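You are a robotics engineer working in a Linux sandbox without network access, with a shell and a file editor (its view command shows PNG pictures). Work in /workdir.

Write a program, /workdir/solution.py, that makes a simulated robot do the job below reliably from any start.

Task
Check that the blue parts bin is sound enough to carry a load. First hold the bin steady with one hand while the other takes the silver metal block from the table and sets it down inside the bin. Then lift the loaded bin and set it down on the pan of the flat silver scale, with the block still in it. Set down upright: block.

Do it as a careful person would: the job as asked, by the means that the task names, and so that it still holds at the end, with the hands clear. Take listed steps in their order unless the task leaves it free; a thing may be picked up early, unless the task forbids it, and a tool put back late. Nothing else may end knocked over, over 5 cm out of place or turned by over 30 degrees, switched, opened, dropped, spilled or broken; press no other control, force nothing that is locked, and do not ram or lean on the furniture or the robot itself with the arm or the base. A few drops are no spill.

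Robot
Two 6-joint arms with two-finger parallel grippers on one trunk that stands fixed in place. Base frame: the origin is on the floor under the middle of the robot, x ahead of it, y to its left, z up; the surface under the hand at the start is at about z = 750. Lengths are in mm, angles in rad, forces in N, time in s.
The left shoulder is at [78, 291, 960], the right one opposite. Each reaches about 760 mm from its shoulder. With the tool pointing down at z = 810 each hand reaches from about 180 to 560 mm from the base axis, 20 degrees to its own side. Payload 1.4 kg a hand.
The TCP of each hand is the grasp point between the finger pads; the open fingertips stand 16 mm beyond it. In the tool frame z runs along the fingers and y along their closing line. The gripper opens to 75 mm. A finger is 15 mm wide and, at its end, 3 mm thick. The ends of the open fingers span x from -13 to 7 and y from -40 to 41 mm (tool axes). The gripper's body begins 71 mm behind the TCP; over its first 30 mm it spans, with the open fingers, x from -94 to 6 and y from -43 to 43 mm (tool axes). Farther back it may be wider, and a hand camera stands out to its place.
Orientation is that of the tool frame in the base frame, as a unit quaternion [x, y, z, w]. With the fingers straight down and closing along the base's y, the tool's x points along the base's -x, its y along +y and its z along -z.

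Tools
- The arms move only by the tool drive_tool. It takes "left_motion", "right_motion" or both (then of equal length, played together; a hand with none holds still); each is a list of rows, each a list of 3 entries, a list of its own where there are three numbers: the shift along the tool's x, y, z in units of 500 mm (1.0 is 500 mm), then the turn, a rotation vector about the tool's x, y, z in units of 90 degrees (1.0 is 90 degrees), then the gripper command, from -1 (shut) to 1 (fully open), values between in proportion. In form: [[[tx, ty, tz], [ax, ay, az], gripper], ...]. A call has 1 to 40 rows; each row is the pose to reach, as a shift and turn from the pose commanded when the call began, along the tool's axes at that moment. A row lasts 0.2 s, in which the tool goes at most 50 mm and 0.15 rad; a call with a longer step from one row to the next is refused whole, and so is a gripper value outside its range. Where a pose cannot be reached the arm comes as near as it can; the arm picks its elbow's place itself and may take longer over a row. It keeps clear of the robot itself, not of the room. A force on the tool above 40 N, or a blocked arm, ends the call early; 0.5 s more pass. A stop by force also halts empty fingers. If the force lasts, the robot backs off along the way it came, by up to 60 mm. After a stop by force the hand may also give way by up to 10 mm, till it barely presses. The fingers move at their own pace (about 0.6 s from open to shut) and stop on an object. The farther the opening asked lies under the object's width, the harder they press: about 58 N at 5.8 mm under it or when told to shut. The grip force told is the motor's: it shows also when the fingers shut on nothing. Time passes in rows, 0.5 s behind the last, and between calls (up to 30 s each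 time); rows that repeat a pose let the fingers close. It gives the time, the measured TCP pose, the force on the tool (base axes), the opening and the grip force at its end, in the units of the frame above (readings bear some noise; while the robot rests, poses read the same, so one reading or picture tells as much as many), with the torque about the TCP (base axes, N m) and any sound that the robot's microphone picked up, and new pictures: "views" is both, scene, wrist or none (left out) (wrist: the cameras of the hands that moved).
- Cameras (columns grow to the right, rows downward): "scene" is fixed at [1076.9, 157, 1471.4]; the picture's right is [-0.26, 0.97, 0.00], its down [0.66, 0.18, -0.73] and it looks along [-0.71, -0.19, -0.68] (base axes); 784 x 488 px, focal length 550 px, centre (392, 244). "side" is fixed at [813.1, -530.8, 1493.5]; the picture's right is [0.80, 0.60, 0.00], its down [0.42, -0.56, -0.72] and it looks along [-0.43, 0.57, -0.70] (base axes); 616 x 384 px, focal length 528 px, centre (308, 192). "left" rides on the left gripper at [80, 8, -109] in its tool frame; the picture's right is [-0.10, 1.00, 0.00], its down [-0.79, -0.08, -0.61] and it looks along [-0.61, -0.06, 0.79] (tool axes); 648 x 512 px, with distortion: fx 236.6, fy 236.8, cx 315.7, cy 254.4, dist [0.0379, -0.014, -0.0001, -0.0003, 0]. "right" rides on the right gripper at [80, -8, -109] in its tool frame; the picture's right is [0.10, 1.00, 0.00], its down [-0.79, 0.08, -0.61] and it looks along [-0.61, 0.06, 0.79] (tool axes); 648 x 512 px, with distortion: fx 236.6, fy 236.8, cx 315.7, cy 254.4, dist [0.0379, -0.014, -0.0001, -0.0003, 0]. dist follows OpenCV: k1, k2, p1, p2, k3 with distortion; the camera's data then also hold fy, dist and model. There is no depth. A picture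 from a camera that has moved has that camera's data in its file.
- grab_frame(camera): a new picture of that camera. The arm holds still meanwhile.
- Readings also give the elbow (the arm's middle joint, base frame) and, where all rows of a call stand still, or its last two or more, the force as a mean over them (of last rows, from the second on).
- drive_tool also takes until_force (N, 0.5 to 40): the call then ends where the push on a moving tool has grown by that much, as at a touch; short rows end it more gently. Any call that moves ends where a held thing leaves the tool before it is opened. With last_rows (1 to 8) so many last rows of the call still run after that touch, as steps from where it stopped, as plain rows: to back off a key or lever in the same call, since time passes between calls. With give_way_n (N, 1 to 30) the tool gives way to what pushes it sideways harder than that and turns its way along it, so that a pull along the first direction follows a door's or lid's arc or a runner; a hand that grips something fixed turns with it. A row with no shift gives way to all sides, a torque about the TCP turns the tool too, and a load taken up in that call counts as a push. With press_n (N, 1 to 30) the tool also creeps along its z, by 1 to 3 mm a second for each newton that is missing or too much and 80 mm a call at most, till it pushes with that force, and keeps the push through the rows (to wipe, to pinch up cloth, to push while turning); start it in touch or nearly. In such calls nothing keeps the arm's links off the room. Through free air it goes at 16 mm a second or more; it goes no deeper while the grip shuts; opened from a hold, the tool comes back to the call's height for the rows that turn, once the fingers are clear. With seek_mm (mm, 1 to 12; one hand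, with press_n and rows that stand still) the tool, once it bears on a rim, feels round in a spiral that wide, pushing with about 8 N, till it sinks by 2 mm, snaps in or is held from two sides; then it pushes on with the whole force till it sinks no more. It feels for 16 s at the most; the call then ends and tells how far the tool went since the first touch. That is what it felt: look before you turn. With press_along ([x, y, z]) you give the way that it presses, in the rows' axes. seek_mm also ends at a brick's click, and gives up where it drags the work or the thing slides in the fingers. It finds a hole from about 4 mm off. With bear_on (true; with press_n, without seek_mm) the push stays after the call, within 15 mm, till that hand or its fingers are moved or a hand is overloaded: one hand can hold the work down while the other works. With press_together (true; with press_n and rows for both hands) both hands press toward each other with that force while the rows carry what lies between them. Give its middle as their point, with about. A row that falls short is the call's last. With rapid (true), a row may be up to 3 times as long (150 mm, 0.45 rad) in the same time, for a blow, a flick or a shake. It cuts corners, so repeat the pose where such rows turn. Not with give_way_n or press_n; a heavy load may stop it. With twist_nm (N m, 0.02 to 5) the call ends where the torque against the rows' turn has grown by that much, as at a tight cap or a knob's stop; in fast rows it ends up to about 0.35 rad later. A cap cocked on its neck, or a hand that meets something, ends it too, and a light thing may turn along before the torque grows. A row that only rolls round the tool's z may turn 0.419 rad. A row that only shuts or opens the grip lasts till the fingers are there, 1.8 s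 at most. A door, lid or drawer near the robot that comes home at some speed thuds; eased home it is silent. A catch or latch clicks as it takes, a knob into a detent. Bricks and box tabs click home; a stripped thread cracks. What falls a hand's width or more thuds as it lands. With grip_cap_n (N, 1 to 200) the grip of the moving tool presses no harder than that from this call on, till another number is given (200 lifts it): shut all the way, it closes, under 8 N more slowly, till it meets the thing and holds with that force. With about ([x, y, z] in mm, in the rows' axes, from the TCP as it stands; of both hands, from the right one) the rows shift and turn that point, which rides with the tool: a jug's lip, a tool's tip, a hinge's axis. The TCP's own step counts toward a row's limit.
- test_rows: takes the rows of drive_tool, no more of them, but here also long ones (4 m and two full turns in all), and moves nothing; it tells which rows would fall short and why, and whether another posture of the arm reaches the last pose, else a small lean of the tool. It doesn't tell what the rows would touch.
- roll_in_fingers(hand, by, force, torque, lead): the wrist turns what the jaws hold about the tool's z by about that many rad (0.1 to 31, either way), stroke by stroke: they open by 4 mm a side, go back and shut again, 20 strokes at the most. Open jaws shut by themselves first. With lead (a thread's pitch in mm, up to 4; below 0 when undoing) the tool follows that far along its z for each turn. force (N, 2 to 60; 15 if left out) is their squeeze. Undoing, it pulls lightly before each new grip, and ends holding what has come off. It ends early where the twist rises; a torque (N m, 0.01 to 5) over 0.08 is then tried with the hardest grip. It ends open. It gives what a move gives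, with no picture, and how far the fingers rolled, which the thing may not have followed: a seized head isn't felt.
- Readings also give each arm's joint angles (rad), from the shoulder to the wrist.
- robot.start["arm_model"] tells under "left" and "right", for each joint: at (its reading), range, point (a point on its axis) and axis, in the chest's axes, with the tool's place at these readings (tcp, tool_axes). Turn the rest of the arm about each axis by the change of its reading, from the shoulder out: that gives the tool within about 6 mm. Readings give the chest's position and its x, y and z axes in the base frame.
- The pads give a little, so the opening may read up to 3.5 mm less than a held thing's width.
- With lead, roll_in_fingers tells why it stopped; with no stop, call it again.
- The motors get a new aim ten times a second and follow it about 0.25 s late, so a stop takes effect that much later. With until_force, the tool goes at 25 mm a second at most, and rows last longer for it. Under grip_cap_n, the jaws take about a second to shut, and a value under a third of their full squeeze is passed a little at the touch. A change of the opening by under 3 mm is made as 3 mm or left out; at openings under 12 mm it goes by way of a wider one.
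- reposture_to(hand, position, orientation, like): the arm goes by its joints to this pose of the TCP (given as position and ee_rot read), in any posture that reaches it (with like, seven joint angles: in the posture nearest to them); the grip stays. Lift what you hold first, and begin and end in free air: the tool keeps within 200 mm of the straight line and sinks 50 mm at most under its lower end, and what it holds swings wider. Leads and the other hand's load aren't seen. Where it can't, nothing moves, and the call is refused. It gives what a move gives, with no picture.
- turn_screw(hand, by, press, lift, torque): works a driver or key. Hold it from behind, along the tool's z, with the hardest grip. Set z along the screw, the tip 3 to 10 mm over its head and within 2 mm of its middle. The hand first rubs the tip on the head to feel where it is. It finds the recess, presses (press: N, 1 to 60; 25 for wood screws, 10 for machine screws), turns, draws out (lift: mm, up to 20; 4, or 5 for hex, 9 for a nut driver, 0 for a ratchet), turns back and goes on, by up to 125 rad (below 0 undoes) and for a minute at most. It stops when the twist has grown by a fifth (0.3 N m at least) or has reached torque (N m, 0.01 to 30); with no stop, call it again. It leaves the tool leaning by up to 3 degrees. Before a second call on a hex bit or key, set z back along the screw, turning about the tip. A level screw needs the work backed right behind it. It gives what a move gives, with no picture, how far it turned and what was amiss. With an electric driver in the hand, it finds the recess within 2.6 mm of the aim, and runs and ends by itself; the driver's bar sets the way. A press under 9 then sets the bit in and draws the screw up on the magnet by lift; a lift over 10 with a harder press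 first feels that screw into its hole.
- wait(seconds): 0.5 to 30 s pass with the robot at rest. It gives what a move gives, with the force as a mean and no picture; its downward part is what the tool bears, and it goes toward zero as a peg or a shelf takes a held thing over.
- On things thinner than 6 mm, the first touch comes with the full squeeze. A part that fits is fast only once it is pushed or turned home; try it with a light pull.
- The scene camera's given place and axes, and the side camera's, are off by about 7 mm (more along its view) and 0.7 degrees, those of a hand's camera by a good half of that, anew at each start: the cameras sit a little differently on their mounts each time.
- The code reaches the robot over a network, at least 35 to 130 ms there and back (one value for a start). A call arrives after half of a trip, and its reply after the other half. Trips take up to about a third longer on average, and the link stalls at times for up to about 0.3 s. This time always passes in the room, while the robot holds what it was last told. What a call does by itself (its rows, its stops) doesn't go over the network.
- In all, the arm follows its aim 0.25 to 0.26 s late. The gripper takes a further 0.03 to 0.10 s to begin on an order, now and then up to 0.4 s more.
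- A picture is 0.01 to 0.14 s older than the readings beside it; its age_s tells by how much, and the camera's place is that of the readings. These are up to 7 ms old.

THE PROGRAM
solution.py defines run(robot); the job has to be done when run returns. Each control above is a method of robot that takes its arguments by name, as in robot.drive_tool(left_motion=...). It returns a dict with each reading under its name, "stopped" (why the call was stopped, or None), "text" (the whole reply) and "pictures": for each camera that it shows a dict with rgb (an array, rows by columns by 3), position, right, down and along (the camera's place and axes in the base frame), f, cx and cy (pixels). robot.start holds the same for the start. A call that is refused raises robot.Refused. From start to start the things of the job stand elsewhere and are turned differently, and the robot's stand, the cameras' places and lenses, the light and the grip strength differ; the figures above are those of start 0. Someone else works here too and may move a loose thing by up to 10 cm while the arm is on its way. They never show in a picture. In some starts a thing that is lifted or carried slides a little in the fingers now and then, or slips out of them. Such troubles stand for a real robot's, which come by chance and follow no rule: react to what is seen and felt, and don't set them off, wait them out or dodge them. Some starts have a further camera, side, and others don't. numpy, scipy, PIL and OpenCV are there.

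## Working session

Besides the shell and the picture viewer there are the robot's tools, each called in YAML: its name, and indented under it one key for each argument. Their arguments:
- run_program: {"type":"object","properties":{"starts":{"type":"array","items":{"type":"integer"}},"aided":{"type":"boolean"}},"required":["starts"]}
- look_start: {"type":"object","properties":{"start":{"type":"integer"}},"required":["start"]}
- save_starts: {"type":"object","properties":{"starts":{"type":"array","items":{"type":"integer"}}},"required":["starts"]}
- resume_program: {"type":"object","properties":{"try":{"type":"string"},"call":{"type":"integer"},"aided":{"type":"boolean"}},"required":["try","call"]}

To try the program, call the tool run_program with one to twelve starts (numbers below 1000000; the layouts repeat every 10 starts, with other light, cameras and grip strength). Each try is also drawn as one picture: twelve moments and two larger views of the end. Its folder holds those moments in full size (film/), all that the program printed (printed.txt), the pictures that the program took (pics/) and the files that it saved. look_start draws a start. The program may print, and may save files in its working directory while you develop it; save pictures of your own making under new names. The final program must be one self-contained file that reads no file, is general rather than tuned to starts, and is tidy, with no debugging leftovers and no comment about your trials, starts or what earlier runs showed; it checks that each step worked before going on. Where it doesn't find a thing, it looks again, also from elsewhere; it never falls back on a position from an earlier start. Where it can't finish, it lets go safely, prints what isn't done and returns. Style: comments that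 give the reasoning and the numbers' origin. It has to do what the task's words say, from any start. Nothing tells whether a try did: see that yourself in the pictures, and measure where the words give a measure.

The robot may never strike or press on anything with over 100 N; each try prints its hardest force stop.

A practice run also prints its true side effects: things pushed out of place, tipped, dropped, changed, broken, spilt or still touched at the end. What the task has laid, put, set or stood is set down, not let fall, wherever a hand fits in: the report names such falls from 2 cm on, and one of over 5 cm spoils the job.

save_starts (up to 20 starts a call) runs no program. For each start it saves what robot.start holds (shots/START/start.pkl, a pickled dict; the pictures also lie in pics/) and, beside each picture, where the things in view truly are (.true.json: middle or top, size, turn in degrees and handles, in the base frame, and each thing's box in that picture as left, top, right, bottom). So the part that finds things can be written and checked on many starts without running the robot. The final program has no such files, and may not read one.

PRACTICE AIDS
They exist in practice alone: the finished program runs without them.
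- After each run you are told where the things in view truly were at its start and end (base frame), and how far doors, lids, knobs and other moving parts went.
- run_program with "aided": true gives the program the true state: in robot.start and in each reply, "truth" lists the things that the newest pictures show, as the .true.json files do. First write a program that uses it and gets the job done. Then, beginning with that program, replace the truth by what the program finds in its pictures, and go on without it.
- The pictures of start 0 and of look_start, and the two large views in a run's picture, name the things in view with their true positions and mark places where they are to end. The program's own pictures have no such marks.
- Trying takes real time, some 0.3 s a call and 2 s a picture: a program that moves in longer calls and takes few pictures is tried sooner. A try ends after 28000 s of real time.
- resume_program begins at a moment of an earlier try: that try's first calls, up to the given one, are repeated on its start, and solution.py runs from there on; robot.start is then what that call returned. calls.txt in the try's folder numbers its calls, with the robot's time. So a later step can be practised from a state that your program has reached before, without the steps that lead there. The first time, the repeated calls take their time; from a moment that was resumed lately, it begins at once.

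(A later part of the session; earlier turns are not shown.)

```bash
cd /workdir; cat src/a_head.py src/b_arm_model.py src/c_plan.py
```

```text
"""Load test of the blue parts bin.

One hand grips a side wall of the bin and holds it while the other stands the
metal block inside. The holding hand then carries the bin to the scale.

Units are mm and rad, in the robot's base frame. A pose is a pair (place, axes):
a point and a rotation matrix whose columns are the thing's own x, y and z.
The frames of bin and scale have their origin under their middle, the block's
is in its middle; the bin's low front and the scale's display lie towards -y.
"""
import itertools
from collections import namedtuple
from copy import copy
from types import SimpleNamespace

import cv2
import numpy as np
from scipy.ndimage import map_coordinates, maximum_filter
from scipy.spatial.distance import cdist
from scipy.spatial.transform import Rotation

DEG = np.pi / 180
UP = np.array([0.0, 0.0, 1.0])
OTHER = {"left": "right", "right": "left"}
TABLE_Z, FULL_OPENING = 750.0, 75.0  # from the robot's description

# Sizes of the things, measured in pictures.
BIN_TOP = np.array([74.5, 117.0])   # half width and length, outside, at the rim
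BIN_FOOT = np.array([71.0, 112.5])  # the same at the foot: the walls taper
BIN_HEIGHT, BIN_FRONT_HEIGHT = 125.0, 68.0
BIN_WALL, BIN_FLOOR = 3.0, 4.0      # thicknesses
BIN_POST = 11.0                     # strip of full height on each side of the low front
BIN_LEDGE = 10.0                    # stacking ledge inside the back wall
BLOCK = np.array([18.0, 18.0, 37.5])  # half sizes
LABEL_RISE = 7.5                      # the label on one of its faces is this far above the middle
LABEL, LABEL_TEXT = np.array([11.0, 6.0]), np.array([9.0, 2.0])  # half sizes
SCALE = np.array([85.0, 110.0])       # half sizes
SCALE_HEIGHT, SCALE_CORNER = 18.0, 20.0
PAN = np.array([0.0, 17.5, SCALE_HEIGHT])  # middle of the plate beyond the display
TARE, TARE_RADIUS = np.array([55.0, -86.0, SCALE_HEIGHT]), 9.0


class Trouble(Exception):
    """A step did not work; the job looks again and goes on from what it sees."""


# ---------------------------------------------------------------- geometry

def turn(vector):
    """Rotation matrix (or matrices) of rotation vector(s)."""
    vector = np.asarray(vector, float)
    return Rotation.from_rotvec(vector.reshape(-1, 3)).as_matrix().reshape(vector.shape + (3,))


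def turn_vector(axes):
    return Rotation.from_matrix(axes).as_rotvec()


def yawed(angle):
    return turn(np.multiply.outer(angle, UP))


def standing(x, y, yaw, z=TABLE_Z):
    return np.array([x, y, z], float), yawed(yaw)


def yaw_of(pose):
    return np.arctan2(pose[1][1, 0], pose[1][0, 0])


def lean_of(pose):
    """Angle between the thing's z and the vertical."""
    return np.arccos(np.clip(pose[1][2, 2], -1, 1))


def is_upright(pose):
    return lean_of(pose) < np.pi / 4


def is_lying(pose):
    return abs(lean_of(pose) - np.pi / 2) < np.pi / 4


def to_world(pose, points):
    return points @ pose[1].T + pose[0]


def to_local(pose, points):
    return (points - pose[0]) @ pose[1]


def compose(outer, inner):
    return to_world(outer, inner[0]), outer[1] @ inner[1]


def inverse(pose):
    return -pose[0] @ pose[1], pose[1].T


def shifted(pose, by):
    return pose[0] + by, pose[1]


def at_height(pose, z):
    return np.r_[pose[0][:2], z], pose[1]


def gap(a, b):
    """Distance and angle between two poses."""
    return np.linalg.norm(a[0] - b[0]), np.linalg.norm(turn_vector(a[1].T @ b[1]))


def between(a, b, shares):
    """Poses (as arrays) at these shares of the straight way from a to b."""
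    shares = np.asarray(shares, float)[:, None]
    return a[0] + shares * (b[0] - a[0]), a[1] @ turn(shares * turn_vector(a[1].T @ b[1]))


def tool_axes(heading, tilt):
    """Fingers down with the camera looking along heading, then tipped forward by tilt."""
    return yawed(heading) @ turn(np.multiply.outer(tilt, [0.0, -1.0, 0.0])) @ np.diag([-1.0, 1.0, -1.0])


def box_distance(points, middle, half):
    """Signed distance from an axis-parallel box."""
    q = np.abs(points - middle) - half
    outside = np.maximum(q, 0)
    return np.sqrt(np.einsum("...i,...i", outside, outside)) + np.minimum(q.max(-1), 0)


def combinations(*choices):
    """One array per argument, together holding every combination."""
    return [grid.ravel() for grid in np.meshgrid(*choices, indexing="ij")]


# ---------------------------------------------------------------- reach and clearance

# Link sizes and joint ranges as robot.start["arm_model"] tells them. The arm is a
# swivel, three parallel hinges (shoulder, elbow, wrist), a wrist yaw and a roll.
SWIVEL = {"left": np.array([60.0, 300.0, 960.0]), "right": np.array([60.0, -300.0, 960.0])}
SHOULDER_OUT, UPPER_ARM, FOREARM, WRIST_LINK = 20.0, 264.0, 252.3, 74.1
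YAW_POINT = np.array([-44.0, 0.0, -166.0])  # where yaw and roll axes cross, tool frame
ELBOW_ZERO, ELBOW_MAX, WRIST_MAX, ROLL_MAX = 0.24, 3.05, 1.53, 2.05
# The plate that carries both arms, and the mast on it (middle, half sizes), from pictures.
TRUNK_BOXES = [([30, 0, 860], [105, 420, 35]), ([0, 0, 1200], [35, 35, 350])]


def posture(hand, places, axes):
    """Inverse kinematics for arrays of tool poses.

    Gives the slack to the nearest limit (in mm; a joint's slack counts 2 mm a
    degree; below zero is out of reach) and balls (centres, radii) along the arm.
    """
    crossing = places + axes @ YAW_POINT
    out = (crossing - SWIVEL[hand]) * [1, 1, 0]
    out /= np.linalg.norm(out, axis=1, keepdims=True)
    along = axes[:, :, 2]
    pitch = np.arctan2((along * out).sum(1), along[:, 2]) % (2 * np.pi)  # from straight up
    wrist_yaw = np.arcsin(np.clip((along * np.cross(UP, out)).sum(1), -1, 1))

    def direction(angle):
        return np.sin(angle)[:, None] * out + np.cos(angle)[:, None] * UP

    shoulder = SWIVEL[hand] + SHOULDER_OUT * out
    wrist = crossing - WRIST_LINK * direction(pitch)
    ahead, above = ((wrist - shoulder) * out).sum(1), (wrist - shoulder)[:, 2]
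    span = np.hypot(ahead, above)
    bend = np.arccos(np.clip((span**2 - UPPER_ARM**2 - FOREARM**2) / (2 * UPPER_ARM * FOREARM), -1, 1))
    raised = np.arctan2(ahead, above) - np.arctan2(FOREARM * np.sin(bend), UPPER_ARM + FOREARM * np.cos(bend))
    elbow = shoulder + UPPER_ARM * direction(raised)
    front, facing = direction(pitch - np.pi / 2), -axes[:, :, 0]
    roll = np.arctan2((np.cross(front, facing) * along).sum(1), (front * facing).sum(1))
    joints = np.min([ELBOW_MAX - ELBOW_ZERO - bend, WRIST_MAX - np.abs(pitch - raised - bend - ELBOW_ZERO),
                     WRIST_MAX - np.abs(wrist_yaw), ROLL_MAX - np.abs(roll)], axis=0)
    slack = np.minimum(UPPER_ARM + FOREARM - span, 2 * joints / DEG)

    links = [shoulder + share * (elbow - shoulder) for share in np.linspace(0, 1, 6)]
    links += [elbow + share * (wrist - elbow) for share in np.linspace(0, 1, 7)[1:]]
    links += [crossing, crossing + 35 * front, crossing + 65 * front]  # the yaw motor stands out in front
    return slack, (np.stack(links, axis=1), np.full(len(links), 40.0))


def hand_balls(opening):
    """Balls (centres in the tool frame, radii) that fill fingers, body and camera."""
    balls = []
    # A finger is a wedge: 3 mm thick and 15 wide at the tip, 22 thick and 100 wide at its root.
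    for z, front, count in ((14, -7, 2), (-2, -21, 2), (-22, -38, 3), (-42, -58, 3), (-61, -86, 5)):
        radius = np.interp(z, [-70, 16], [11, 1.5])
        for x in np.linspace(front, 7 - radius, count):
            balls += [(x, side * (opening / 2 + radius), z, radius) for side in (-1, 1)]
    balls += [(x, y, -85, 16) for x in np.linspace(-80, -8, 4) for y in (-29, 0, 29)]
    balls += [(-44, 0, z, 32) for z in (-115, -140)] + [(-82, 0, -108, 16)]
    balls += [(x, 0, -121, 12) for x in (0, 20, 40, 60)] + [(89, 0, -120, 22)]
    balls = np.array(balls, float)
    return balls[:, :3], balls[:, 3]


def arm_balls(hand, places, axes, opening):
    """The balls of hand and arm in the base frame, for arrays of tool poses."""
    links, link_radii = posture(hand, places, axes)[1]
    centres, radii = hand_balls(opening)
    centres = places[:, None] + centres @ axes.transpose(0, 2, 1)
    return np.concatenate([centres, links], axis=1), np.r_[radii, link_radii]


def balls_at(hand, tool, opening):
    centres, radii = arm_balls(hand, tool[0][None], tool[1][None], opening)
    return centres[0], radii


def bin_distance(pose, points):
    """Distance of points from the bin's walls."""
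    q = to_local(pose, points)
    q[..., 0] = np.abs(q[..., 0])  # the two sides are alike
    (w, l), h = BIN_TOP - BIN_WALL, BIN_HEIGHT / 2
    boxes = [([w, 0, h], [BIN_WALL, l + BIN_WALL, h]),
             ([0, l - BIN_LEDGE / 2, h], [w, BIN_LEDGE / 2 + BIN_WALL, h]),
             ([0, -l, BIN_FRONT_HEIGHT / 2], [w, BIN_WALL, BIN_FRONT_HEIGHT / 2]),
             ([w - BIN_POST / 2, -l, h], [BIN_POST / 2, BIN_WALL, h])]
    return np.min([box_distance(q, *box) for box in boxes], axis=0)


class Room:
    """What a hand has to keep clear of: table, trunk and, where given, bin, block and the other arm."""

    AMPLE = 30.0  # more clearance than this is not worked out

    def __init__(self, bin_pose=None, block=None, other_arm=None):
        self.bin_pose = bin_pose
        # Each obstacle is a box around it (middle, half sizes) and its distance function.
        self.obstacles = [(*box, lambda q, box=box: box_distance(q, *box)) for box in TRUNK_BOXES]
        if bin_pose is not None:
            half = np.r_[BIN_TOP, BIN_HEIGHT / 2]
            self.obstacles.append((to_world(bin_pose, half * UP), np.abs(bin_pose[1]) @ half,
                                   lambda q: bin_distance(bin_pose, q)))
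        if block is not None:
            self.obstacles.append((block[0], np.abs(block[1]) @ BLOCK,
                                   lambda q: box_distance(to_local(block, q), 0, BLOCK)))
        if other_arm is not None:
            centres, radii = other_arm
            radii = radii + 15  # both arms are off by some mm, and the robot keeps a margin of its own
            low, high = (centres - radii[:, None]).min(0), (centres + radii[:, None]).max(0)
            self.obstacles.append(((low + high) / 2, (high - low) / 2, lambda q: (cdist(q, centres) - radii).min(1)))

    def check(self, hand, places, axes, opening):
        """Slack to the arm's limits and clearance, for arrays of tool poses."""
        centres, radii = arm_balls(hand, places, axes, opening)
        gaps = centres[..., 2] - TABLE_Z + 8  # fingertips may work close to the table
        for middle, half, distance in self.obstacles:
            near = (np.abs(centres - middle) - half).max(-1) < radii + self.AMPLE
            gaps[near] = np.minimum(gaps[near], distance(centres[near]))
        return posture(hand, places, axes)[0], np.minimum((gaps - radii).min(1), self.AMPLE)

    def check_lift(self, hand, places, axes, opening, rise):
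        """The worst slack and clearance on a vertical way of this length above each pose."""
        slack = np.minimum(posture(hand, places, axes)[0], posture(hand, places + rise * UP, axes)[0])
        clearance = np.full(len(slack), self.AMPLE)
        for share in (0, 0.25, 0.5, 1):
            alive = (slack > 0) & (clearance > 0)
            if alive.any():
                found = self.check(hand, places[alive] + share * rise * UP, axes[alive], opening)[1]
                clearance[alive] = np.minimum(clearance[alive], found)
        return slack, clearance

    def check_way(self, hand, poses, opening):
        """The worst slack and clearance on straight lines through these poses."""
        legs = [between(a, b, np.linspace(0, 1, 9)[1:]) for a, b in zip(poses, poses[1:])]
        slack, clearance = self.check(hand, *map(np.concatenate, zip(*legs)), opening)
        return slack.min(), clearance.min()


def shortfall(value, enough, least):
    """Cost of a margin: none from enough on, 1 at the least allowed, infinite below it."""
    cost = np.clip((enough - value) / (enough - least), 0, 1) ** 2
    return np.where(value >= least, cost, np.inf)



# ---------------------------------------------------------------- planning

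WALL_OPENING = 44.0   # fingers this far apart go over the wall: 20 mm spare a side
WALL_DEPTH = 24.0     # TCP under the rim; deeper, the leaning hand's body would meet the rim
WALL_RISE = 65.0      # from here above the grip the fingertips are 30 mm clear of the rim
CARRY_HEIGHT = 48.0   # bin's foot over the table: 27 mm over the tare button
BLOCK_OPENING = 66.0  # 15 mm spare a side
LOOSE_OPENING = 52.0  # to let go of the block between the bin's walls
BLOCK_DEPTH = 14.0    # TCP under the block's top: the whole pads bear, the body stays over the rim
OVER_RIM = 24.0       # the carried block's foot passes this high over the rim
BLOCK_RISE = BIN_HEIGHT + OVER_RIM
REGRIP_COST = 8.0     # of a hold that will not do for carrying as well
DETOUR_COST = 30.0    # of setting the block down elsewhere first
CAMERA = np.array([80.0, 0.0, -109.0])  # on the hand, tool frame
BEST_SIGHT = 0.25     # off the tool's z: the picture begins at -0.16 rad, the fingertips come in at 0.57
# A free hand waits here, out of the other's way, with its camera on bin and scale.
PARK = {hand: (np.array([330.0, side * 310.0, 1010.0]), tool_axes(-side * 0.7, 0.7))
        for hand, side in (("left", 1), ("right", -1))}


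def by_cost(cost, poses, most=None):
    """(cost, pose) of those among arrays of poses that are possible, best first."""
    return [(cost[k], (poses[0][k], poses[1][k])) for k in np.argsort(cost)[:most] if np.isfinite(cost[k])]


def tare_clearance(scale, places, axes):
    """Gap between the tare button and the foot of the bin, for arrays of bin poses."""
    button = ((to_world(scale, TARE) - places)[:, None] @ axes)[:, 0, :2]
    return box_distance(button, 0, BIN_FOOT) - TARE_RADIUS


def plan_goal(hand, grip, bin_pose, scale):
    """Cost and pose of the best place on the pan for a bin held at grip (tool pose in the bin's frame).

    The bin is longer than the pan, and would cover the tare button in most headings;
    so it is turned, and shifted off the pan's middle as little as the button and the reach allow.
    """
    shifts = np.arange(-42.0, 43.0, 6.0)
    dx, dy, swing = combinations(shifts, shifts, np.arange(-120, 121, 7.5) * DEG)
    places = to_world(scale, PAN + np.c_[dx, dy, 0 * dx])
    axes = yawed(yaw_of(bin_pose) + swing)
    cost = (np.hypot(dx, dy) / 25) ** 2 + 3 * shortfall(tare_clearance(scale, places, axes), 32, 17) + 0.2 * swing**2
    keep = np.isfinite(cost)
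    places, axes, cost = places[keep], axes[keep], cost[keep]
    tool = places + axes @ grip[0], axes @ grip[1]
    # The loaded arm sags, so its command has to reach higher than the tool gets.
    slack = np.minimum(posture(hand, *tool)[0], posture(hand, tool[0] + 45 * UP, tool[1])[0])
    cost = cost + 3 * shortfall(slack, 35, 8)
    best = cost.argmin()
    return cost[best], (places[best], axes[best])


def plan_leg(hand, grip, here, goal, straight):
    """The bin's pose after the next 75 mm or so of its way to goal.

    With straight it does not turn yet, if the arm allows: its corners would sweep over its neighbours.
    """
    distance, angle = gap(here, goal)
    places, axes = between(here, goal, [1 / np.ceil(max(distance, 100 * angle) / 75)])
    tool = compose((places[0], here[1]), grip)
    if straight and posture(hand, tool[0][None], tool[1][None])[0] > 15:
        return places[0], here[1]
    return places[0], axes[0]


def plan_grips(hand, bin_pose, block):
    """Grips on the bin's side walls, as (cost, tool pose in the bin's frame), best first.

    The hand leans in the plane of the wall: the scale is beyond the reach of one that points down.
    """
    side, way, back, tilt = combinations([-1, 1], [-1, 1], [-30.0, 0.0, 18.0, 30.0, 42.0, 60.0],
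                                         np.array([0, 20, 35, 45, 52, 58, 64]) * DEG)
    wall = np.interp(BIN_HEIGHT - WALL_DEPTH, [0, BIN_HEIGHT], [BIN_FOOT[0], BIN_TOP[0]]) - BIN_WALL / 2
    places = np.c_[side * wall, -way * back, np.full(len(side), BIN_HEIGHT - WALL_DEPTH)]
    axes = tool_axes(way * np.pi / 2, tilt)
    room = Room(bin_pose, block, balls_at(OTHER[hand], PARK[OTHER[hand]], FULL_OPENING))
    slack, clearance = room.check_lift(hand, to_world(bin_pose, places), bin_pose[1] @ axes, WALL_OPENING, WALL_RISE)
    # The inner finger must not shut on the post or the ledge at the wall's end; its back is 7 mm from the TCP.
    end = BIN_TOP[1] - BIN_WALL - BIN_LEDGE * (way < 0) - back - WALL_DEPTH * np.tan(tilt) - 7 / np.cos(tilt)
    # Away from the middle the load twists the wall between the pads.
    cost = 2 * shortfall(slack, 35, 8) + 2 * shortfall(clearance, 12, 3) + 2 * shortfall(end, 32, 16) + (back / 45) ** 2
    return by_cost(cost + 0.5 * tilt**2, (places, axes))


def plan_carries(bin_pose, block, scale):
    """Grips of both hands, as (cost, hand, grip, cost of carrying to the pan by it)."""
    return [(cost, hand, grip, plan_goal(hand, grip, bin_pose, scale)[0])
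            for hand in OTHER for cost, grip in plan_grips(hand, bin_pose, block)]


def plan_picks(hand, block, room):
    """Grips on the block, as (cost, tool pose in the block's frame), best first.

    One that lies or stands on its head is taken by a hand that leans so far that it can give it a quarter turn.
    """
    slants = np.array([45, 52, 58, 65, 90, 115, 122, 128, 135])
    tilts = np.array([-15, 0, 15, 25, 35, 45]) if is_upright(block) else np.r_[slants, -slants]
    quarter, tilt = combinations(np.arange(4), tilts * DEG)
    axes = tool_axes(quarter * np.pi / 2, tilt)
    # The TCP is off the middle towards the hand; across by 4 mm, to keep the fingertips off the ground.
    places = -np.sign(axes[:, :, 2].round(6)) * ([0, 0, BLOCK[2] - BLOCK_DEPTH] if is_upright(block) else [4, 4, 12])
    slack, clearance = room.check_lift(hand, to_world(block, places), block[1] @ axes, BLOCK_OPENING, BLOCK_RISE)
    lean = np.arccos(np.clip(-(block[1] @ axes)[:, 2, 2], -1, 1))
    return by_cost(2 * shortfall(slack, 35, 8) + 4 * shortfall(clearance, 25, 4) + lean**2, (places, axes))


def spot_costs(hand, hold, places, axes, room):
    """What it costs to set the block down at arrays of poses; hold is the tool's pose in the block's frame."""
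    slack, clearance = room.check_lift(hand, places + axes @ hold[0], axes @ hold[1], LOOSE_OPENING, BLOCK_RISE)
    return 2 * shortfall(slack, 35, 8) + 4 * shortfall(clearance, 25, 7)


def plan_spots(hand, hold, bin_pose, grip, room):
    """Upright block poses in the bin, as (cost, pose), best first."""
    x, y, yaw = combinations(np.arange(-24.0, 25.0, 12.0), np.arange(-66.0, 67.0, 22.0), np.arange(0, 360, 15) * DEG)
    places, axes = to_world(bin_pose, np.c_[x, y, np.full(len(x), BIN_FLOOR + BLOCK[2])]), bin_pose[1] @ yawed(yaw)
    # In line with the carrying hand and near to it, the block twists that grip least.
    twist = ((y - grip[0][1]) / 90) ** 2 + ((x - grip[0][0]) / 200) ** 2
    walls = shortfall(bin_distance(bin_pose, places) - np.hypot(*BLOCK[:2]), 28, 12)
    return by_cost(spot_costs(hand, hold, places, axes, room) + 2 * walls + twist, (places, axes), 12)


def block_way(block, spot, bin_pose):
    """The block's poses on its way: straight up, across, and over the spot. It rises over the rim only near the bin."""
    track = to_local(bin_pose, between(block, spot, np.linspace(0, 1, 12))[0])
    rise = BLOCK_RISE if box_distance(track[:, :2], 0, BIN_TOP).min() < 65 else OVER_RIM + 10
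    return [at_height(pose, TABLE_Z + rise + BLOCK[2]) for pose in (block, spot)]


def plan_transfer(hand, block, bin_pose, room, spots_for):
    """Cost, hold and spot of the best way for this hand to take the block to one of spots_for(hold)."""
    best = np.inf, None, None
    for pick_cost, hold in plan_picks(hand, block, room):
        if pick_cost >= best[0]:
            break
        for spot_cost, spot in spots_for(hold):
            if pick_cost + spot_cost >= best[0]:
                break
            if min(room.check_way(hand, [compose(p, hold) for p in block_way(block, spot, bin_pose)], 2 * BLOCK[0])) > 5:
                best = pick_cost + spot_cost, hold, spot
    return best


def plan_loading(hand, block, bin_pose, grip, room):
    """Cost, hold and spot for standing the block in the bin that the other hand holds at grip."""
    if not is_upright(block):
        return np.inf, None, None
    return plan_transfer(hand, block, bin_pose, room, lambda hold: plan_spots(hand, hold, bin_pose, grip, room))


def plan_hold(bin_pose, block, scale):
    """Cost, hand and grip for holding the bin so that the other hand can load the block, or at least get at it."""
    options = sorted(((cost + min(carry, REGRIP_COST), hand, grip) for cost, hand, grip, carry
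                      in plan_carries(bin_pose, block, scale)), key=lambda option: option[0])
    able = {hand: bool(plan_picks(OTHER[hand], block, Room(bin_pose))) for hand in OTHER}
    best = np.inf, None, None
    for cost, hand, grip in options:
        if cost + 1.5 >= best[0]:  # loading seldom costs less, so the rest cannot win
            break
        room = Room(bin_pose, other_arm=balls_at(hand, compose(bin_pose, grip), BIN_WALL))
        picks = able[hand] and plan_picks(OTHER[hand], block, room)
        if picks:
            cost += min(plan_loading(OTHER[hand], block, bin_pose, grip, room)[0], DETOUR_COST + picks[0][0])
            if cost < best[0]:
                best = cost, hand, grip
    return best


def plan_clearing(hand, block, bin_pose, room, bare):
    """Cost, hold and spot for taking the block to one of the bare places of the table.

    It is stood up there if one grip can do that; else it is laid down with
    its top towards the shoulder, the way from which it is easiest to stand up.
    """
    near = np.linalg.norm(bare - block[0][:2], axis=1)
    roomy = box_distance(to_local(bin_pose, np.c_[bare, 0 * near])[:, :2], 0, BIN_TOP)
    handy = np.abs(np.linalg.norm(bare - SWIVEL[hand][:2], axis=1) - 340)  # the middle of the arm's reach
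    place_cost = (near / 150) ** 2 + 3 * shortfall(roomy, 130, 70) + (handy / 80) ** 2
    index, yaw = combinations(np.argsort(place_cost)[:14], np.arange(0, 360, 20) * DEG)
    out = bare[index] - SWIVEL[hand][:2]
    second_grip = 20 + 5 * np.cos(yaw - np.arctan2(out[:, 1], out[:, 0]))

    def spots_for(hold):
        ways = [(0, BLOCK[2], np.eye(3))]
        if not is_upright(block):
            up = -np.sign(hold[1][:, 2].round(6)) * [1, 1, 0]  # lying, the face towards the hand is up
            ways.append((second_grip, BLOCK[0], np.array([UP, np.cross(up, UP), up])))
        spots = []
        for extra, height, axes in ways:
            poses = np.c_[bare[index], np.full(len(index), TABLE_Z + height)], yawed(yaw) @ axes
            spots += by_cost(extra + place_cost[index] + spot_costs(hand, hold, *poses, room), poses, 12)
        return sorted(spots, key=lambda spot: spot[0])

    return plan_transfer(hand, block, bin_pose, room, spots_for)


def plan_view(hand, target, side, room):
    """Tool poses, as (cost, pose), whose camera sees target as nearly from the direction side as can be."""
    heading, tilt, aside, distance = combinations(np.arange(-150, 151, 30) * DEG, np.arange(-0.6, 1.0, 0.3),
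                                                  [-0.6, 0.0, 0.6], [190.0, 250.0, 330.0])
    axes = tool_axes(heading, tilt)
    sight = np.einsum("nij,nj->ni", axes, np.c_[np.full(len(aside), -np.tan(BEST_SIGHT)), aside, np.ones(len(aside))])
    sight /= np.linalg.norm(sight, axis=1, keepdims=True)
    places = target - distance[:, None] * sight - axes @ CAMERA
    slack, clearance = room.check(hand, places, axes, FULL_OPENING)
    cost = 6 * (1 + sight @ side) + (distance / 400) ** 2 + shortfall(slack, 35, 10) + shortfall(clearance, 30, 20)
    cost += shortfall(places[:, 2] - TABLE_Z, 150, 120)  # over whatever else lies about
    if room.bin_pose is not None:
        cost[np.isfinite(bin_hits(room.bin_pose, target, -sight))] = np.inf
    return by_cost(cost, (places, axes), 10)


def plan_look(hand, tool, target, rise, room, opening):
    """A tool pose this much higher, with a free way down, whose camera has target clear of the fingers."""
    behind = tool[1][:, 0] * [1, 1, 0] / np.linalg.norm(tool[1][:2, 0])
    options = []
    for back, upright in itertools.product((-30, 0, 30, 60), (-0.25, 0, 0.25, 0.5)):
        pose = tool[0] + rise * UP + back * behind, tool[1] @ turn([0, upright, 0])
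        x, _, z = to_local(pose, target) - CAMERA
        slack, clearance = room.check_way(hand, [tool, pose], opening)
        cost = ((np.arctan2(-x, z) - BEST_SIGHT) / 0.3) ** 2 + max(0, 25 - slack) / 5 + max(0, 20 - clearance) / 3
        options.append((cost + (220 * upright / rise) ** 2 + (back / rise) ** 2 / 4, pose))
    return min(options, key=lambda option: option[0])[1]


def plan_route(hand, start, goal, room, opening):
    """Tool poses by which an empty hand gets to goal: directly, else higher up, else by way of its parking pose."""
    high = [at_height(pose, max(pose[0][2], PARK[hand][0][2])) for pose in (start, goal)]
    routes = [[goal], [high[0], goal], [high[1], goal], [*high, goal], [PARK[hand], goal], [high[0], PARK[hand], high[1], goal]]
    margins = [min(*room.check_way(hand, [start] + route, opening), 20) - len(route) for route in routes]
    return routes[int(np.argmax(margins))] if max(margins) > -5 else None
```

```bash
cd /workdir; cat src/d_vision.py
```

```text
# ---------------------------------------------------------------- seeing

def sample(image, pixels):
    """Bilinear values of a one-channel image at an array of (column, row)."""
    return map_coordinates(image, [pixels[..., 1], pixels[..., 0]], order=1, mode="nearest")


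def corrected(pose, error, pivot):
    """The pose after a small correction: a shift, and a turn about pivot (six numbers)."""
    axes = turn(error[3:])
    return pivot + axes @ (pose[0] - pivot) + error[:3], axes @ pose[1]


def spread(shift, angle):
    return np.r_[[shift] * 3, [angle] * 3]


class View:
    """A picture, the camera that took it, and how far that camera is off its given pose."""

    def __init__(self, camera, picture, error, leeway, pivot=None):
        self.camera = camera
        self.given = np.array(picture["position"]), np.array([picture[k] for k in ("right", "down", "along")]).T
        self.error, self.expected, self.leeway = np.array(error), np.array(error), leeway
        self.pivot = self.given[0] if pivot is None else pivot
        self.focal = np.array([picture["f"], picture.get("fy", picture["f"])])
        self.centre = np.array([picture["cx"], picture["cy"]])
        self.distortion = np.array(picture.get("dist", np.zeros(5)), float)
        rgb = cv2.GaussianBlur(np.asarray(picture["rgb"], np.float32), (0, 0), 0.8)
        self.size = np.array(rgb.shape[1::-1])
        self.light = np.log(rgb.mean(2) + 15)
        # One number parts the three materials in light and in shade: the wooden table
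        # is at 0.12 to 0.3, bare metal near 0 and the bin at -0.3 to -0.6.
        self.warmth = (rgb[..., 0] - rgb[..., 2]) / (rgb[..., 0] + rgb[..., 2] + 20)
        self.blue = np.clip((-self.warmth - 0.12) / 0.2, 0, 1)
        # The same against the light of the neighbourhood: here a blurred edge stays in its place.
        self.chill = (rgb[..., 2] - rgb[..., 0]) / cv2.GaussianBlur(rgb[..., 0] + rgb[..., 2] + 20, (0, 0), 5)
        self.open = np.ones(self.light.shape, bool)  # where nothing known stands in the way
        # Cameras differ in colour cast and exposure, so metal is told from the table as this one sees it.
        x, y = combinations(np.arange(250, 700, 10), np.arange(-400, 200, 10))
        pixels = self.project(np.c_[x, y, np.full(len(x), TABLE_Z)])
        table = pixels[self.look_up(self.warmth, pixels) > 0.04]
        wood_warmth = np.median(np.r_[self.look_up(self.warmth, table), 0.1])
        wood_light = np.median(np.r_[self.look_up(self.light, table), 4.0])
        grey = np.clip(2.5 - 3.3 * self.warmth / wood_warmth, 0, 1) * np.clip((self.warmth + 0.24) / 0.08, 0, 1)
        # A metal top mirrors the ceiling: it has at least 0.6 of the table's light, dark plastic under 0.5.
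        self.metal = grey * np.clip((self.light - wood_light + 0.7) / 0.2, 0, 1)
        self.wood = self.warmth > 0.7 * wood_warmth
        self.other = np.maximum(1 - grey, rgb[..., 0] > 248)  # over-exposed, wood is as white as metal

    @property
    def pose(self):
        return corrected(self.given, self.error, self.pivot)

    def project(self, points, pose=None):
        q = to_local(pose or self.pose, points)
        flat = q[..., :2] / np.maximum(q[..., 2:], 1e-3)  # what is behind lands far outside
        r2 = np.minimum(flat[..., :1] ** 2 + flat[..., 1:] ** 2, 3.5)  # the picture's corners are at 3.1
        return flat * (1 + r2 * (self.distortion[0] + r2 * self.distortion[1])) * self.focal + self.centre

    def rays(self, pixels):
        """Unit vectors along the lines of sight of these pixels."""
        flat = cv2.undistortPoints(((pixels - self.centre) / self.focal).reshape(-1, 1, 2), np.eye(3), self.distortion)
        rays = np.c_[flat[:, 0], np.ones(len(flat))] @ self.pose[1].T
        return rays / np.linalg.norm(rays, axis=1, keepdims=True)

    def mask(self, test):
        """Where a test of the lines of sight holds, tried at every fourth pixel."""
        pixels = np.stack(np.meshgrid(*[np.arange(1.5, n, 4) for n in self.size]), axis=-1)
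        return cv2.resize(test(self.rays(pixels)).reshape(pixels.shape[:2]).astype(np.uint8), tuple(self.size)) > 0

    def hide(self, centres, radii):
        """Leave out what these balls cover."""
        centres = centres - self.pose[0]
        tangent2 = (centres**2).sum(1) - radii**2
        centres, tangents = centres[tangent2 > 0], np.sqrt(tangent2[tangent2 > 0])
        self.open = self.open & ~self.mask(lambda rays: (rays @ centres.T > tangents).any(1))

    def behind(self, bin_pose, z):
        """A copy that also leaves out where the bin, if given, hides things at height z."""
        view, eye = copy(self), self.pose[0]
        if bin_pose is not None:
            covered = self.mask(lambda rays: bin_hits(bin_pose, eye, rays) * -rays[:, 2] < eye[2] - z) & (self.blue > 0.5)
            view.open = self.open & (cv2.dilate(covered.astype(np.uint8), np.ones((5, 5), np.uint8)) == 0)
        return view

    def magnification(self, point):
        return self.focal[0] / np.linalg.norm(point - self.pose[0])

    def doubt(self, point):
        """By how many mm the camera may misplace this point."""
        return np.hypot(self.leeway[0], self.leeway[3] * np.linalg.norm(point - self.pose[0]))

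    def align(self, seen, pose):
        """Correct the camera so that what it has seen at one pose is at the other."""
        place, axes = compose(compose(pose, inverse(seen)), self.pose)
        axes = axes @ self.given[1].T
        self.error = np.r_[place - self.pivot - axes @ (self.given[0] - self.pivot), turn_vector(axes)]

    def look_up(self, image, pixels):
        """Nearest values of an image; zero outside the picture and behind the robot."""
        column, row = (np.clip(pixels[..., k] + 1.5, 0, self.size[k] + 1).astype(int) for k in (0, 1))
        return np.pad(image * self.open, 1)[row, column]

    def shows(self, pixels):
        return self.look_up(self.open, pixels)

    def grain(self, shape, blur):
        """Per pixel, a complex number whose angle is twice that of the edge there; its size is 1 at a clear edge."""
        total, energy = 0, 0
        for image in [self.blue] if shape is BIN_SHAPE else [self.light, 3 * self.chill]:
            image = cv2.GaussianBlur(image, (0, 0), blur)
            slope = (cv2.Sobel(image, -1, 1, 0) + 1j * cv2.Sobel(image, -1, 0, 1)) * blur / 8
            total, energy = total - slope**2, energy + np.abs(slope) ** 2
        return total / (energy + 0.04**2)


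CROSS = np.array([(0, 0), (1, 0), (-1, 0), (0, 1), (0, -1)])
BIN_CORE = np.c_[40 * CROSS, np.full(len(CROSS), 30)]


class Shape:
    """Points along a thing's edges, each with the edge's direction and the normals of the two faces there."""

    def __init__(self, edges, step, half=None, foot=0.0):
        """half gives the half sizes of a flat metal top and its height; foot is the height of the table."""
        rows = []
        for start, end, *normals in edges:
            way = np.subtract(end, start)
            length = np.linalg.norm(way)
            count = max(round(length / step), 1)
            rows += [(start + way * (k + 0.5) / count, way / length, *normals) for k in range(count)]
        self.points, self.directions, *self.normals = np.array(rows, float).transpose(1, 0, 2)
        self.weights, self.core = np.ones(len(rows)), BIN_CORE
        if half is not None:
            self.core = np.c_[0.7 * half[:2].min() * CROSS, np.full(len(CROSS), half[2])]
            # Upright metal faces mirror the table and fade into it; a top mirrors the ceiling.
            self.weights += 2 * (self.points[:, 2] > half[2] - 1e-3)
            signs = np.array([(x, y) for x in (-1, 0, 1) for y in (-1, 0, 1) if x or y])
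            self.top = np.c_[0.65 * signs * half[:2], np.full(8, half[2])]
            self.around = np.c_[signs * (half[:2] + 25), np.full(8, foot)]


def box_edges(corner):
    """The twelve edges of a box; corner gives the corner that belongs to three signs."""
    edges = []
    for axis, first, second in itertools.product(range(3), (-1, 1), (-1, 1)):
        along, a, b = np.roll(np.eye(3), -axis, axis=0)
        a, b = first * a, second * b
        edges.append((corner(a + b - along), corner(a + b + along), a, b))
    return edges


def bin_point(x, y, z, inset=0.0):
    """The point of the bin's outside at height z; x and y run from -1 to 1."""
    half = BIN_FOOT + (BIN_TOP - BIN_FOOT) * z / BIN_HEIGHT
    return np.array([x * (half[0] - inset), y * half[1], z])


def bin_model():
    """The bin's edges, and its walls as quadrilaterals."""
    top, low = BIN_HEIGHT, BIN_FRONT_HEIGHT
    edges = [edge for edge in box_edges(lambda s: bin_point(s[0], s[1], top * (s[2] > 0)))
             if not (edge[2][1] < 0 and edge[3][2] > 0)]  # no rim over the front
    edges.append((bin_point(-1, -1, low, BIN_POST), bin_point(1, -1, low, BIN_POST), (0, -1, 0), UP))
    walls = [[bin_point(x, y, 0) for x, y in ((-1, -1), (1, -1), (1, 1), (-1, 1))]]
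    for y, high in ((-1, low), (1, top)):
        walls.append([bin_point(x, y, z) for x, z in ((-1, 0), (1, 0), (1, high), (-1, high))])
    for x in (-1, 1):
        post = [bin_point(x, -1, z, inset) for z, inset in ((low, BIN_POST), (top, BIN_POST), (top, 0), (low, 0))]
        walls += [post, [bin_point(x, y, z) for y, z in ((-1, 0), (1, 0), (1, top), (-1, top))]]
        edges.append((post[0], post[1], (0, -1, 0), UP))
    shape = Shape(edges, 12)
    # In a search the white label on the front would pass for the table under its foot.
    shape.weights[(shape.points[:, 1] < 1 - BIN_FOOT[1]) & (shape.points[:, 2] < 1)] = 0
    return shape, np.array(walls)


def scale_model():
    """The straight parts of the edge of the scale's plate."""
    edges = []
    for normal, along in ((np.roll([s, 0], k), np.roll([0, 1], k)) for s in (-1, 1) for k in (0, 1)):
        start, end = (np.r_[normal * SCALE + s * along * (SCALE - SCALE_CORNER), SCALE_HEIGHT] for s in (-1, 1))
        edges.append((start, end, UP, UP))
    return Shape(edges, 12, np.r_[SCALE, SCALE_HEIGHT])


def block_model(half):
    return Shape(box_edges(lambda signs: signs * half), 7, half, -half[2])


BIN_SHAPE, BIN_WALLS = bin_model()
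SCALE_SHAPE = scale_model()
BLOCK_SHAPE, LYING_SHAPE = block_model(BLOCK), block_model(BLOCK[[0, 2, 1]])


def bin_hits(bin_pose, eye, rays):
    """For each ray from eye, after how many of its lengths it meets the bin (inf if it does not)."""
    eye, rays = to_local(bin_pose, eye), rays @ bin_pose[1]
    corners = BIN_WALLS - eye
    normals = np.cross(corners[:, 1] - corners[:, 0], corners[:, 2] - corners[:, 1])
    sides = np.einsum("wck,nk->nwc", np.cross(corners, np.roll(corners, -1, axis=1)), rays)
    depth = (normals * corners[:, 0]).sum(1) / (rays @ normals.T + 1e-9)
    inside = (sides > 0).all(2) | (sides < 0).all(2)
    return np.where(inside & (depth > 0), depth, np.inf).min(1)


def colour_scores(view, shape, places, axes):
    """For arrays of poses, how surely the thing's top is metal and the table around it is not."""
    top, around = (view.project(places[:, None] + points @ axes.transpose(0, 2, 1)) for points in (shape.top, shape.around))
    metal, other = (view.look_up(image, pixels).sum(1) / np.maximum(view.shows(pixels).sum(1), 3)
                    for image, pixels in ((view.metal, top), (view.other, around)))
    return np.clip(2.5 * metal - 1.25, 0, 1) * np.clip(4 * other - 0.6, 0, 1)


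def edge_scores(view, shape, places, axes, blur):
    """For arrays of poses, how much of the thing's visible edges the picture shows (1 at best)."""
    grain, scores = view.grain(shape, blur), [np.zeros(0)]
    for first in range(0, len(places), 1000):  # in batches, to bound the memory
        place, back = places[first:first + 1000, None], axes[first:first + 1000].transpose(0, 2, 1)
        points = place + shape.points @ back
        eye = ((view.pose[0] - place) @ back.transpose(0, 2, 1))[:, 0]
        a, b = (eye @ normals.T > (shape.points * normals).sum(1) for normals in shape.normals)
        pixels = view.project(points)
        way = (view.project(points + shape.directions @ back) - pixels).view(complex)[..., 0] + 1e-9
        # Within the bin all is blue, so only its outline counts.
        length = np.minimum(np.abs(way), 5) * shape.weights * (a ^ b if shape is BIN_SHAPE else a | b)
        match = (view.look_up(grain, pixels) * way.conj() / way).real
        # A hidden edge is neither for nor against a pose; it counts half as a missing one.
        scores.append((match * length).sum(1) / ((1 + view.shows(pixels)) / 2 * length + 1e-6).sum(1))
    return np.concatenate(scores)


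def find_edges(view, shape, pose, reach):
    """Look across the thing's visible edges, up to reach pixels each way, for the edge in the picture.

    Gives the points looked from (thing's frame), the direction across, the pixel found and its weight.
    """
    eye, points = view.pose[0], to_world(pose, shape.points)
    if shape is BIN_SHAPE:
        # On the outline, a ray passing 2 mm aside meets the bin on one side only.
        aside = np.cross(points - eye, shape.directions @ pose[1].T)
        aside *= 2 / np.linalg.norm(aside, axis=1, keepdims=True)
        a, b = (np.isfinite(bin_hits(pose, eye, points + s * aside - eye)) for s in (1, -1))
        used, sign = a ^ b, np.where(a, 1, -1)
    else:
        sight = to_local(pose, eye) - shape.points
        used, sign = np.any([(sight * normals).sum(1) > 0 for normals in shape.normals], axis=0), 1
    pixels = view.project(points)
    way = view.project(points + shape.directions @ pose[1].T) - pixels
    across = (sign * np.array([-way[:, 1], way[:, 0]]) / (np.linalg.norm(way, axis=1) + 1e-9)).T
    used &= view.shows(pixels - 3 * across) & view.shows(pixels + 3 * across)
    pixels, across = pixels[used], across[used]

    offsets = np.arange(-reach - 1.0, reach + 1.1, 0.5)
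    line = pixels[:, None] + offsets[:, None] * across[:, None]
    light, chill = (profile[:, 4:] - profile[:, :-4] for profile in (sample(view.light, line), sample(view.chill, line)))
    strength = np.hypot(light, 3 * chill)
    if shape is BIN_SHAPE:  # a step towards blue; seen at a slant, a wall mirrors the table and looks grey
        before, after = (sample(view.warmth, line[:, 2:-2] + s * across[:, None]) for s in (-3, 3))
        strength = 3 * np.maximum(chill, 0) * ((before > -0.2) & (after < 0.03) & (before - after > 0.1))
    strength *= view.shows(line[:, 2:-2])
    peaks = np.pad((strength[:, 1:-1] >= strength[:, :-2]) & (strength[:, 1:-1] > strength[:, 2:]), ((0, 0), (1, 1)))
    clear = peaks * strength**2 / (strength**2 + 0.1**2)
    best = (clear * np.exp(-(offsets[2:-2] / reach) ** 2)).argmax(1)
    rows = np.arange(len(best))
    return shape.points[used], across, line[rows, best + 2], clear[rows, best]


def fit(things, views, reaches=(10, 7, 5, 3, 2, 2)):
    """Move things and cameras, each within its leeway, till the edges lie on those in the pictures.

    things are (shape, pose, leeway). Gives their poses and the share of each one's edges
    found in each view; the views keep their new errors. Edges are sought within reaches (mm).
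    """
    prior = np.array([np.zeros(6)] * len(things) + [view.expected for view in views])
    leeway = np.array([thing[2] for thing in things] + [view.leeway for view in views])
    state = np.array([np.zeros(6)] * len(things) + [view.error for view in views])
    shares = np.zeros((len(things), len(views)))
    for span in reaches:
        normal, gradient = np.eye(state.size), ((prior - state) / leeway).ravel()
        for (t, (shape, start, _)), (v, view) in itertools.product(enumerate(things), enumerate(views, len(things))):
            reach = round(np.clip(span * view.magnification(start[0]), 3, 30))
            local, across, found, weight = find_edges(view, shape, corrected(start, state[t], start[0]), reach)

            def misses(change):
                points = to_world(corrected(start, state[t] + change[:6], start[0]), local)
                camera = corrected(view.given, state[v] + change[6:], view.pivot)
                return ((found - view.project(points, camera)) * across).sum(1)

            miss = misses(np.zeros(12))
            slopes = np.array([(miss - misses(change)) * 100 for change in np.diag(np.r_[leeway[t], leeway[v]]) / 100])
            shares[t, v - len(things)] = (weight * (np.abs(miss) < 1.6)).sum() / (len(miss) + 5)
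            # Far misses are mostly other edges. The errors of neighbouring points go together,
            # so each counts as good to 2 pixels only.
            weight = weight / (1 + (2 * miss / reach) ** 2) ** 2 / 2**2
            index = np.r_[6 * t:6 * t + 6, 6 * v:6 * v + 6]
            normal[np.ix_(index, index)] += slopes * weight @ slopes.T
            gradient[index] += slopes * weight @ miss
        state += np.linalg.solve(normal, gradient).reshape(-1, 6) * leeway
        for view, error in zip(views, state[len(things):]):
            view.error = error.copy()
    return [corrected(pose, error, pose[0]) for (_, pose, _), error in zip(things, state)], shares


def search(shape, views, base, reach, step, turns, allowed=None):
    """Try the thing at shifts of up to reach and at turns about the vertical, from the pose base.

    Finds the pose that the views together like best, and gives for each view the
    score and the pose of its own best match within its camera's leeway of that.
    """
    offsets = step * np.arange(-(reach // step), reach // step + 1.0)
    dx, dy, index = combinations(offsets, offsets, np.arange(len(turns)))
    places, axes = base[0] + np.c_[dx, dy, 0 * dx], (yawed(turns) @ base[1])[index]
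    spots = places[::len(turns)]
    free = allowed(spots) if allowed else True
    expected = np.linalg.norm(spots - base[0], axis=1) < 35
    size, total, volumes = (len(offsets), len(offsets), len(turns)), 0, []
    for view in views:
        # First the cheap test: however it is turned, the thing's core has its colour.
        # Near where it is expected, the core may as well be hidden.
        pixels = view.project(spots[:, None] + shape.core)
        core = view.look_up(view.blue if shape is BIN_SHAPE else view.metal, pixels).sum(1)
        likely = core >= 0.5 * ~expected + 0.55 * view.shows(pixels).sum(1)
        tried = np.flatnonzero(np.repeat(free & likely, len(turns)))
        colours = np.ones(len(tried)) if shape is BIN_SHAPE else colour_scores(view, shape, places[tried], axes[tried])
        alive, volume = tried[colours > 0], np.zeros(len(places))
        blur = np.clip(0.5 * step * view.magnification(base[0]), 1.3, 6)  # half a step of the search
        volume[alive] = colours[colours > 0] * edge_scores(view, shape, places[alive], axes[alive], blur)
        cells = 2 * round(1.5 * view.doubt(base[0]) / step) + 1
        volumes.append((volume.reshape(size), (cells, cells, 3)))
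        # Any picture has chance matches of about 0.25; only what is beyond that adds up.
        excess = np.maximum(volume - 0.25, 0).reshape(size)
        total = total + maximum_filter(excess, (cells, cells, 3), mode="wrap") + excess / cells**2
    best, mark, matches = total.argmax(), np.zeros(size, bool), []
    mark.flat[best] = True
    for volume, cells in volumes:
        own = np.where(maximum_filter(mark, cells, mode="wrap"), volume, -1).argmax()
        matches.append((volume.flat[own], (places[own], axes[own])))
    return matches


Sighting = namedtuple("Sighting", "score pose views")
NOTHING = Sighting(0.0, None, [])
SEEN = 0.42  # true matches score 0.45 to 0.9, chance ones up to 0.4
QUARTER_TURNS, END_OVER_END = yawed(np.arange(4) * np.pi / 2), turn([np.pi, 0, 0])
LEVEL = np.array([20, 20, 0.01, 1e-4, 1e-4, 0.2])  # leeway of a thing that rests on something level


def best_of(sightings):
    return max(sightings, key=lambda sighting: sighting.score)


def search_camera(shape, view, pose):
    """Try many errors of a camera, ever closer round the best; gives the best score and where the thing then seems to be.

    A hand's camera may be tipped by several degrees, which no level pose of a large thing close by makes up for.
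    """
    draws, best = np.random.default_rng(0).standard_normal((800, 6)), np.zeros(6)
    for width, blur in ((1.3, 6), (0.5, 3.5), (0.2, 2)):
        errors = best + width * view.leeway * draws
        axes = turn(errors[:, 3:])
        places, axes = view.pivot + axes @ (pose[0] - view.pivot) + errors[:, :3], axes @ pose[1]
        scores = edge_scores(view, shape, places, axes, blur) - 0.006 * ((errors / view.leeway) ** 2).sum(1)
        best = errors[scores.argmax()]
    return scores.max(), corrected(pose, best, view.pivot)


def locate(shape, views, base, reach, step, turns, allowed=None):
    """Search for a thing, then fit it and the cameras that see it. The score adds up over these views."""
    matches = search(shape, views, base, reach, step, np.asarray(turns) * DEG, allowed)
    trust = [score**3 / view.doubt(base[0]) * (score > SEEN) for view, (score, _) in zip(views, matches)]
    if not max(trust):
        return NOTHING
    pose, seen, total = matches[np.argmax(trust)][1], [], 0.25
    for view, (score, own) in zip(views, matches):
        if shape is BIN_SHAPE and view.camera in OTHER:
            score, own = search_camera(shape, view, pose)
        if score > SEEN:
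            seen.append(copy(view))
            seen[-1].align(own, pose)
            total += score - 0.25
    (pose,), _ = fit([(shape, pose, LEVEL)], seen)
    return Sighting(total, pose, seen)


def display_first(views, scale):
    """The scale's outline is the same both ways round; the end with display and button has far more edges."""
    x, y = combinations(np.arange(-40.0, 66.0, 4.0), np.arange(-98.0, -73.0, 4.0))
    strip, votes = np.c_[x, y, np.full(len(x), SCALE_HEIGHT)], 0.0
    for view in views:
        busy = np.abs(view.grain(SCALE_SHAPE, 1.0))
        for way in (1, -1):
            pixels = view.project(to_world(scale, strip * [way, way, 1]))
            votes += way * (view.look_up(busy, pixels) - 0.12 * view.shows(pixels)).sum()
    return scale if votes > 0 else (scale[0], scale[1] @ yawed(np.pi))


def scale_uncovered(views, scale):
    """The largest share of the scale's plate in place of which one of the views shows wood."""
    x, y = combinations(*(np.linspace(-half, half, 12) for half in SCALE - 12))
    plate = to_world(scale, np.c_[x, y, np.full(len(x), SCALE_HEIGHT)])
    return max(view.look_up(view.wood, view.project(plate)).mean() for view in views)


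def same_way(found, before):
    """Of the eight frames that fit the found block, the one that goes best with its pose before."""
    top = before[1][:, 2]
    if abs(top @ found[1][:, 2]) < 0.5:  # the upper end of a toppled block points the way it went
        top = np.sign(top[2]) * (found[0] - before[0]) * [1, 1, 0] + UP
    axes = found[1] if top @ found[1][:, 2] > 0 else found[1] @ END_OVER_END
    return found[0], max(axes @ QUARTER_TURNS, key=lambda axes: np.trace(axes.T @ before[1]))


def long_faces(block):
    """The poses of the block's four long faces: origin in the face's middle, y its outward normal."""
    return [(block[0] + BLOCK[1] * axes[:, 1], axes) for axes in block[1] @ QUARTER_TURNS]


def read_face(view, face):
    """How much of the variation on a long face a label explains: above zero towards +z, below towards -z.

    The label is a lighter or darker patch with a dark line of text. None where the face is not well seen.
    """
    sight = to_local(face, view.pose[0])
    squareness = sight[1] / np.linalg.norm(sight)
    detail = squareness * view.magnification(face[0])  # pixels per mm
    x, z = combinations(np.arange(-14.0, 15.0), np.arange(-21.0, 22.0))
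    pixels = view.project(to_world(face, np.c_[x, 0 * x, z]))
    if squareness < 0.35 or detail < 0.2 or view.shows(pixels).mean() < 0.95:
        return None
    light, plain = sample(view.light, pixels), [np.ones(len(x)), x, z, z**2]

    def regress(columns):
        weights = np.linalg.lstsq(np.transpose(columns), light, rcond=None)[0]
        return weights, np.mean((light - weights @ columns) ** 2)

    def patch(half, middle):  # as blurred as in the picture
        return np.prod([1 + np.tanh((h - np.abs(q)) * detail) for h, q in zip(half, (x, z - middle))], axis=0) / 4

    variation, scores = regress(plain)[1], [0.0]
    for end, off in itertools.product((1, -1), (-3, -1.5, 0, 1.5, 3)):  # the pose may be off by some mm
        weights, rest = regress(plain + [patch(half, end * LABEL_RISE + off) for half in (LABEL, LABEL_TEXT)])
        if weights[-1] < 0:
            scores.append(end * (variation - rest) / (variation + 0.015**2))  # 0.015: the pictures' grain
    return max(scores, key=abs)


def follow(shape, views, guesses, leeway):
    """Fit a thing that may be off the ground from each of these poses, the likeliest first; the score is the share of edges found."""
    best = NOTHING
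    for guess in guesses:
        copies = [copy(view) for view in views]
        (pose,), shares = fit([(shape, guess, leeway)], copies, (24, 18, 13, 10, 7, 5, 3, 2))
        score = np.sort(shares[0])[-2:].mean()  # one view of several may have it hidden
        if score > best.score + 0.04:
            best = Sighting(score, pose, copies)
    return best


def on_bare_table(views, block):
    """Places within the hands' reach that have nothing but table, and the block, for 70 mm around."""
    step = 10
    x, y = np.meshgrid(np.arange(120, 640, step), np.arange(-520, 521, step))
    points = np.stack([x, y, np.full(x.shape, TABLE_Z)], axis=-1).astype(float)
    bare = box_distance(to_local(block, points), 0, BLOCK) < 30
    for view in views:
        bare |= view.look_up(view.other * (view.warmth > -0.02) * (view.warmth < 0.4), view.project(points)) > 0.6
    disc = cv2.getStructuringElement(cv2.MORPH_ELLIPSE, (15, 15)).astype(np.float32)
    share = cv2.filter2D(bare.astype(np.float32), -1, disc / disc.sum(), borderType=cv2.BORDER_CONSTANT)
    return points[::3, ::3][share[::3, ::3] > 0.97][:, :2]
```

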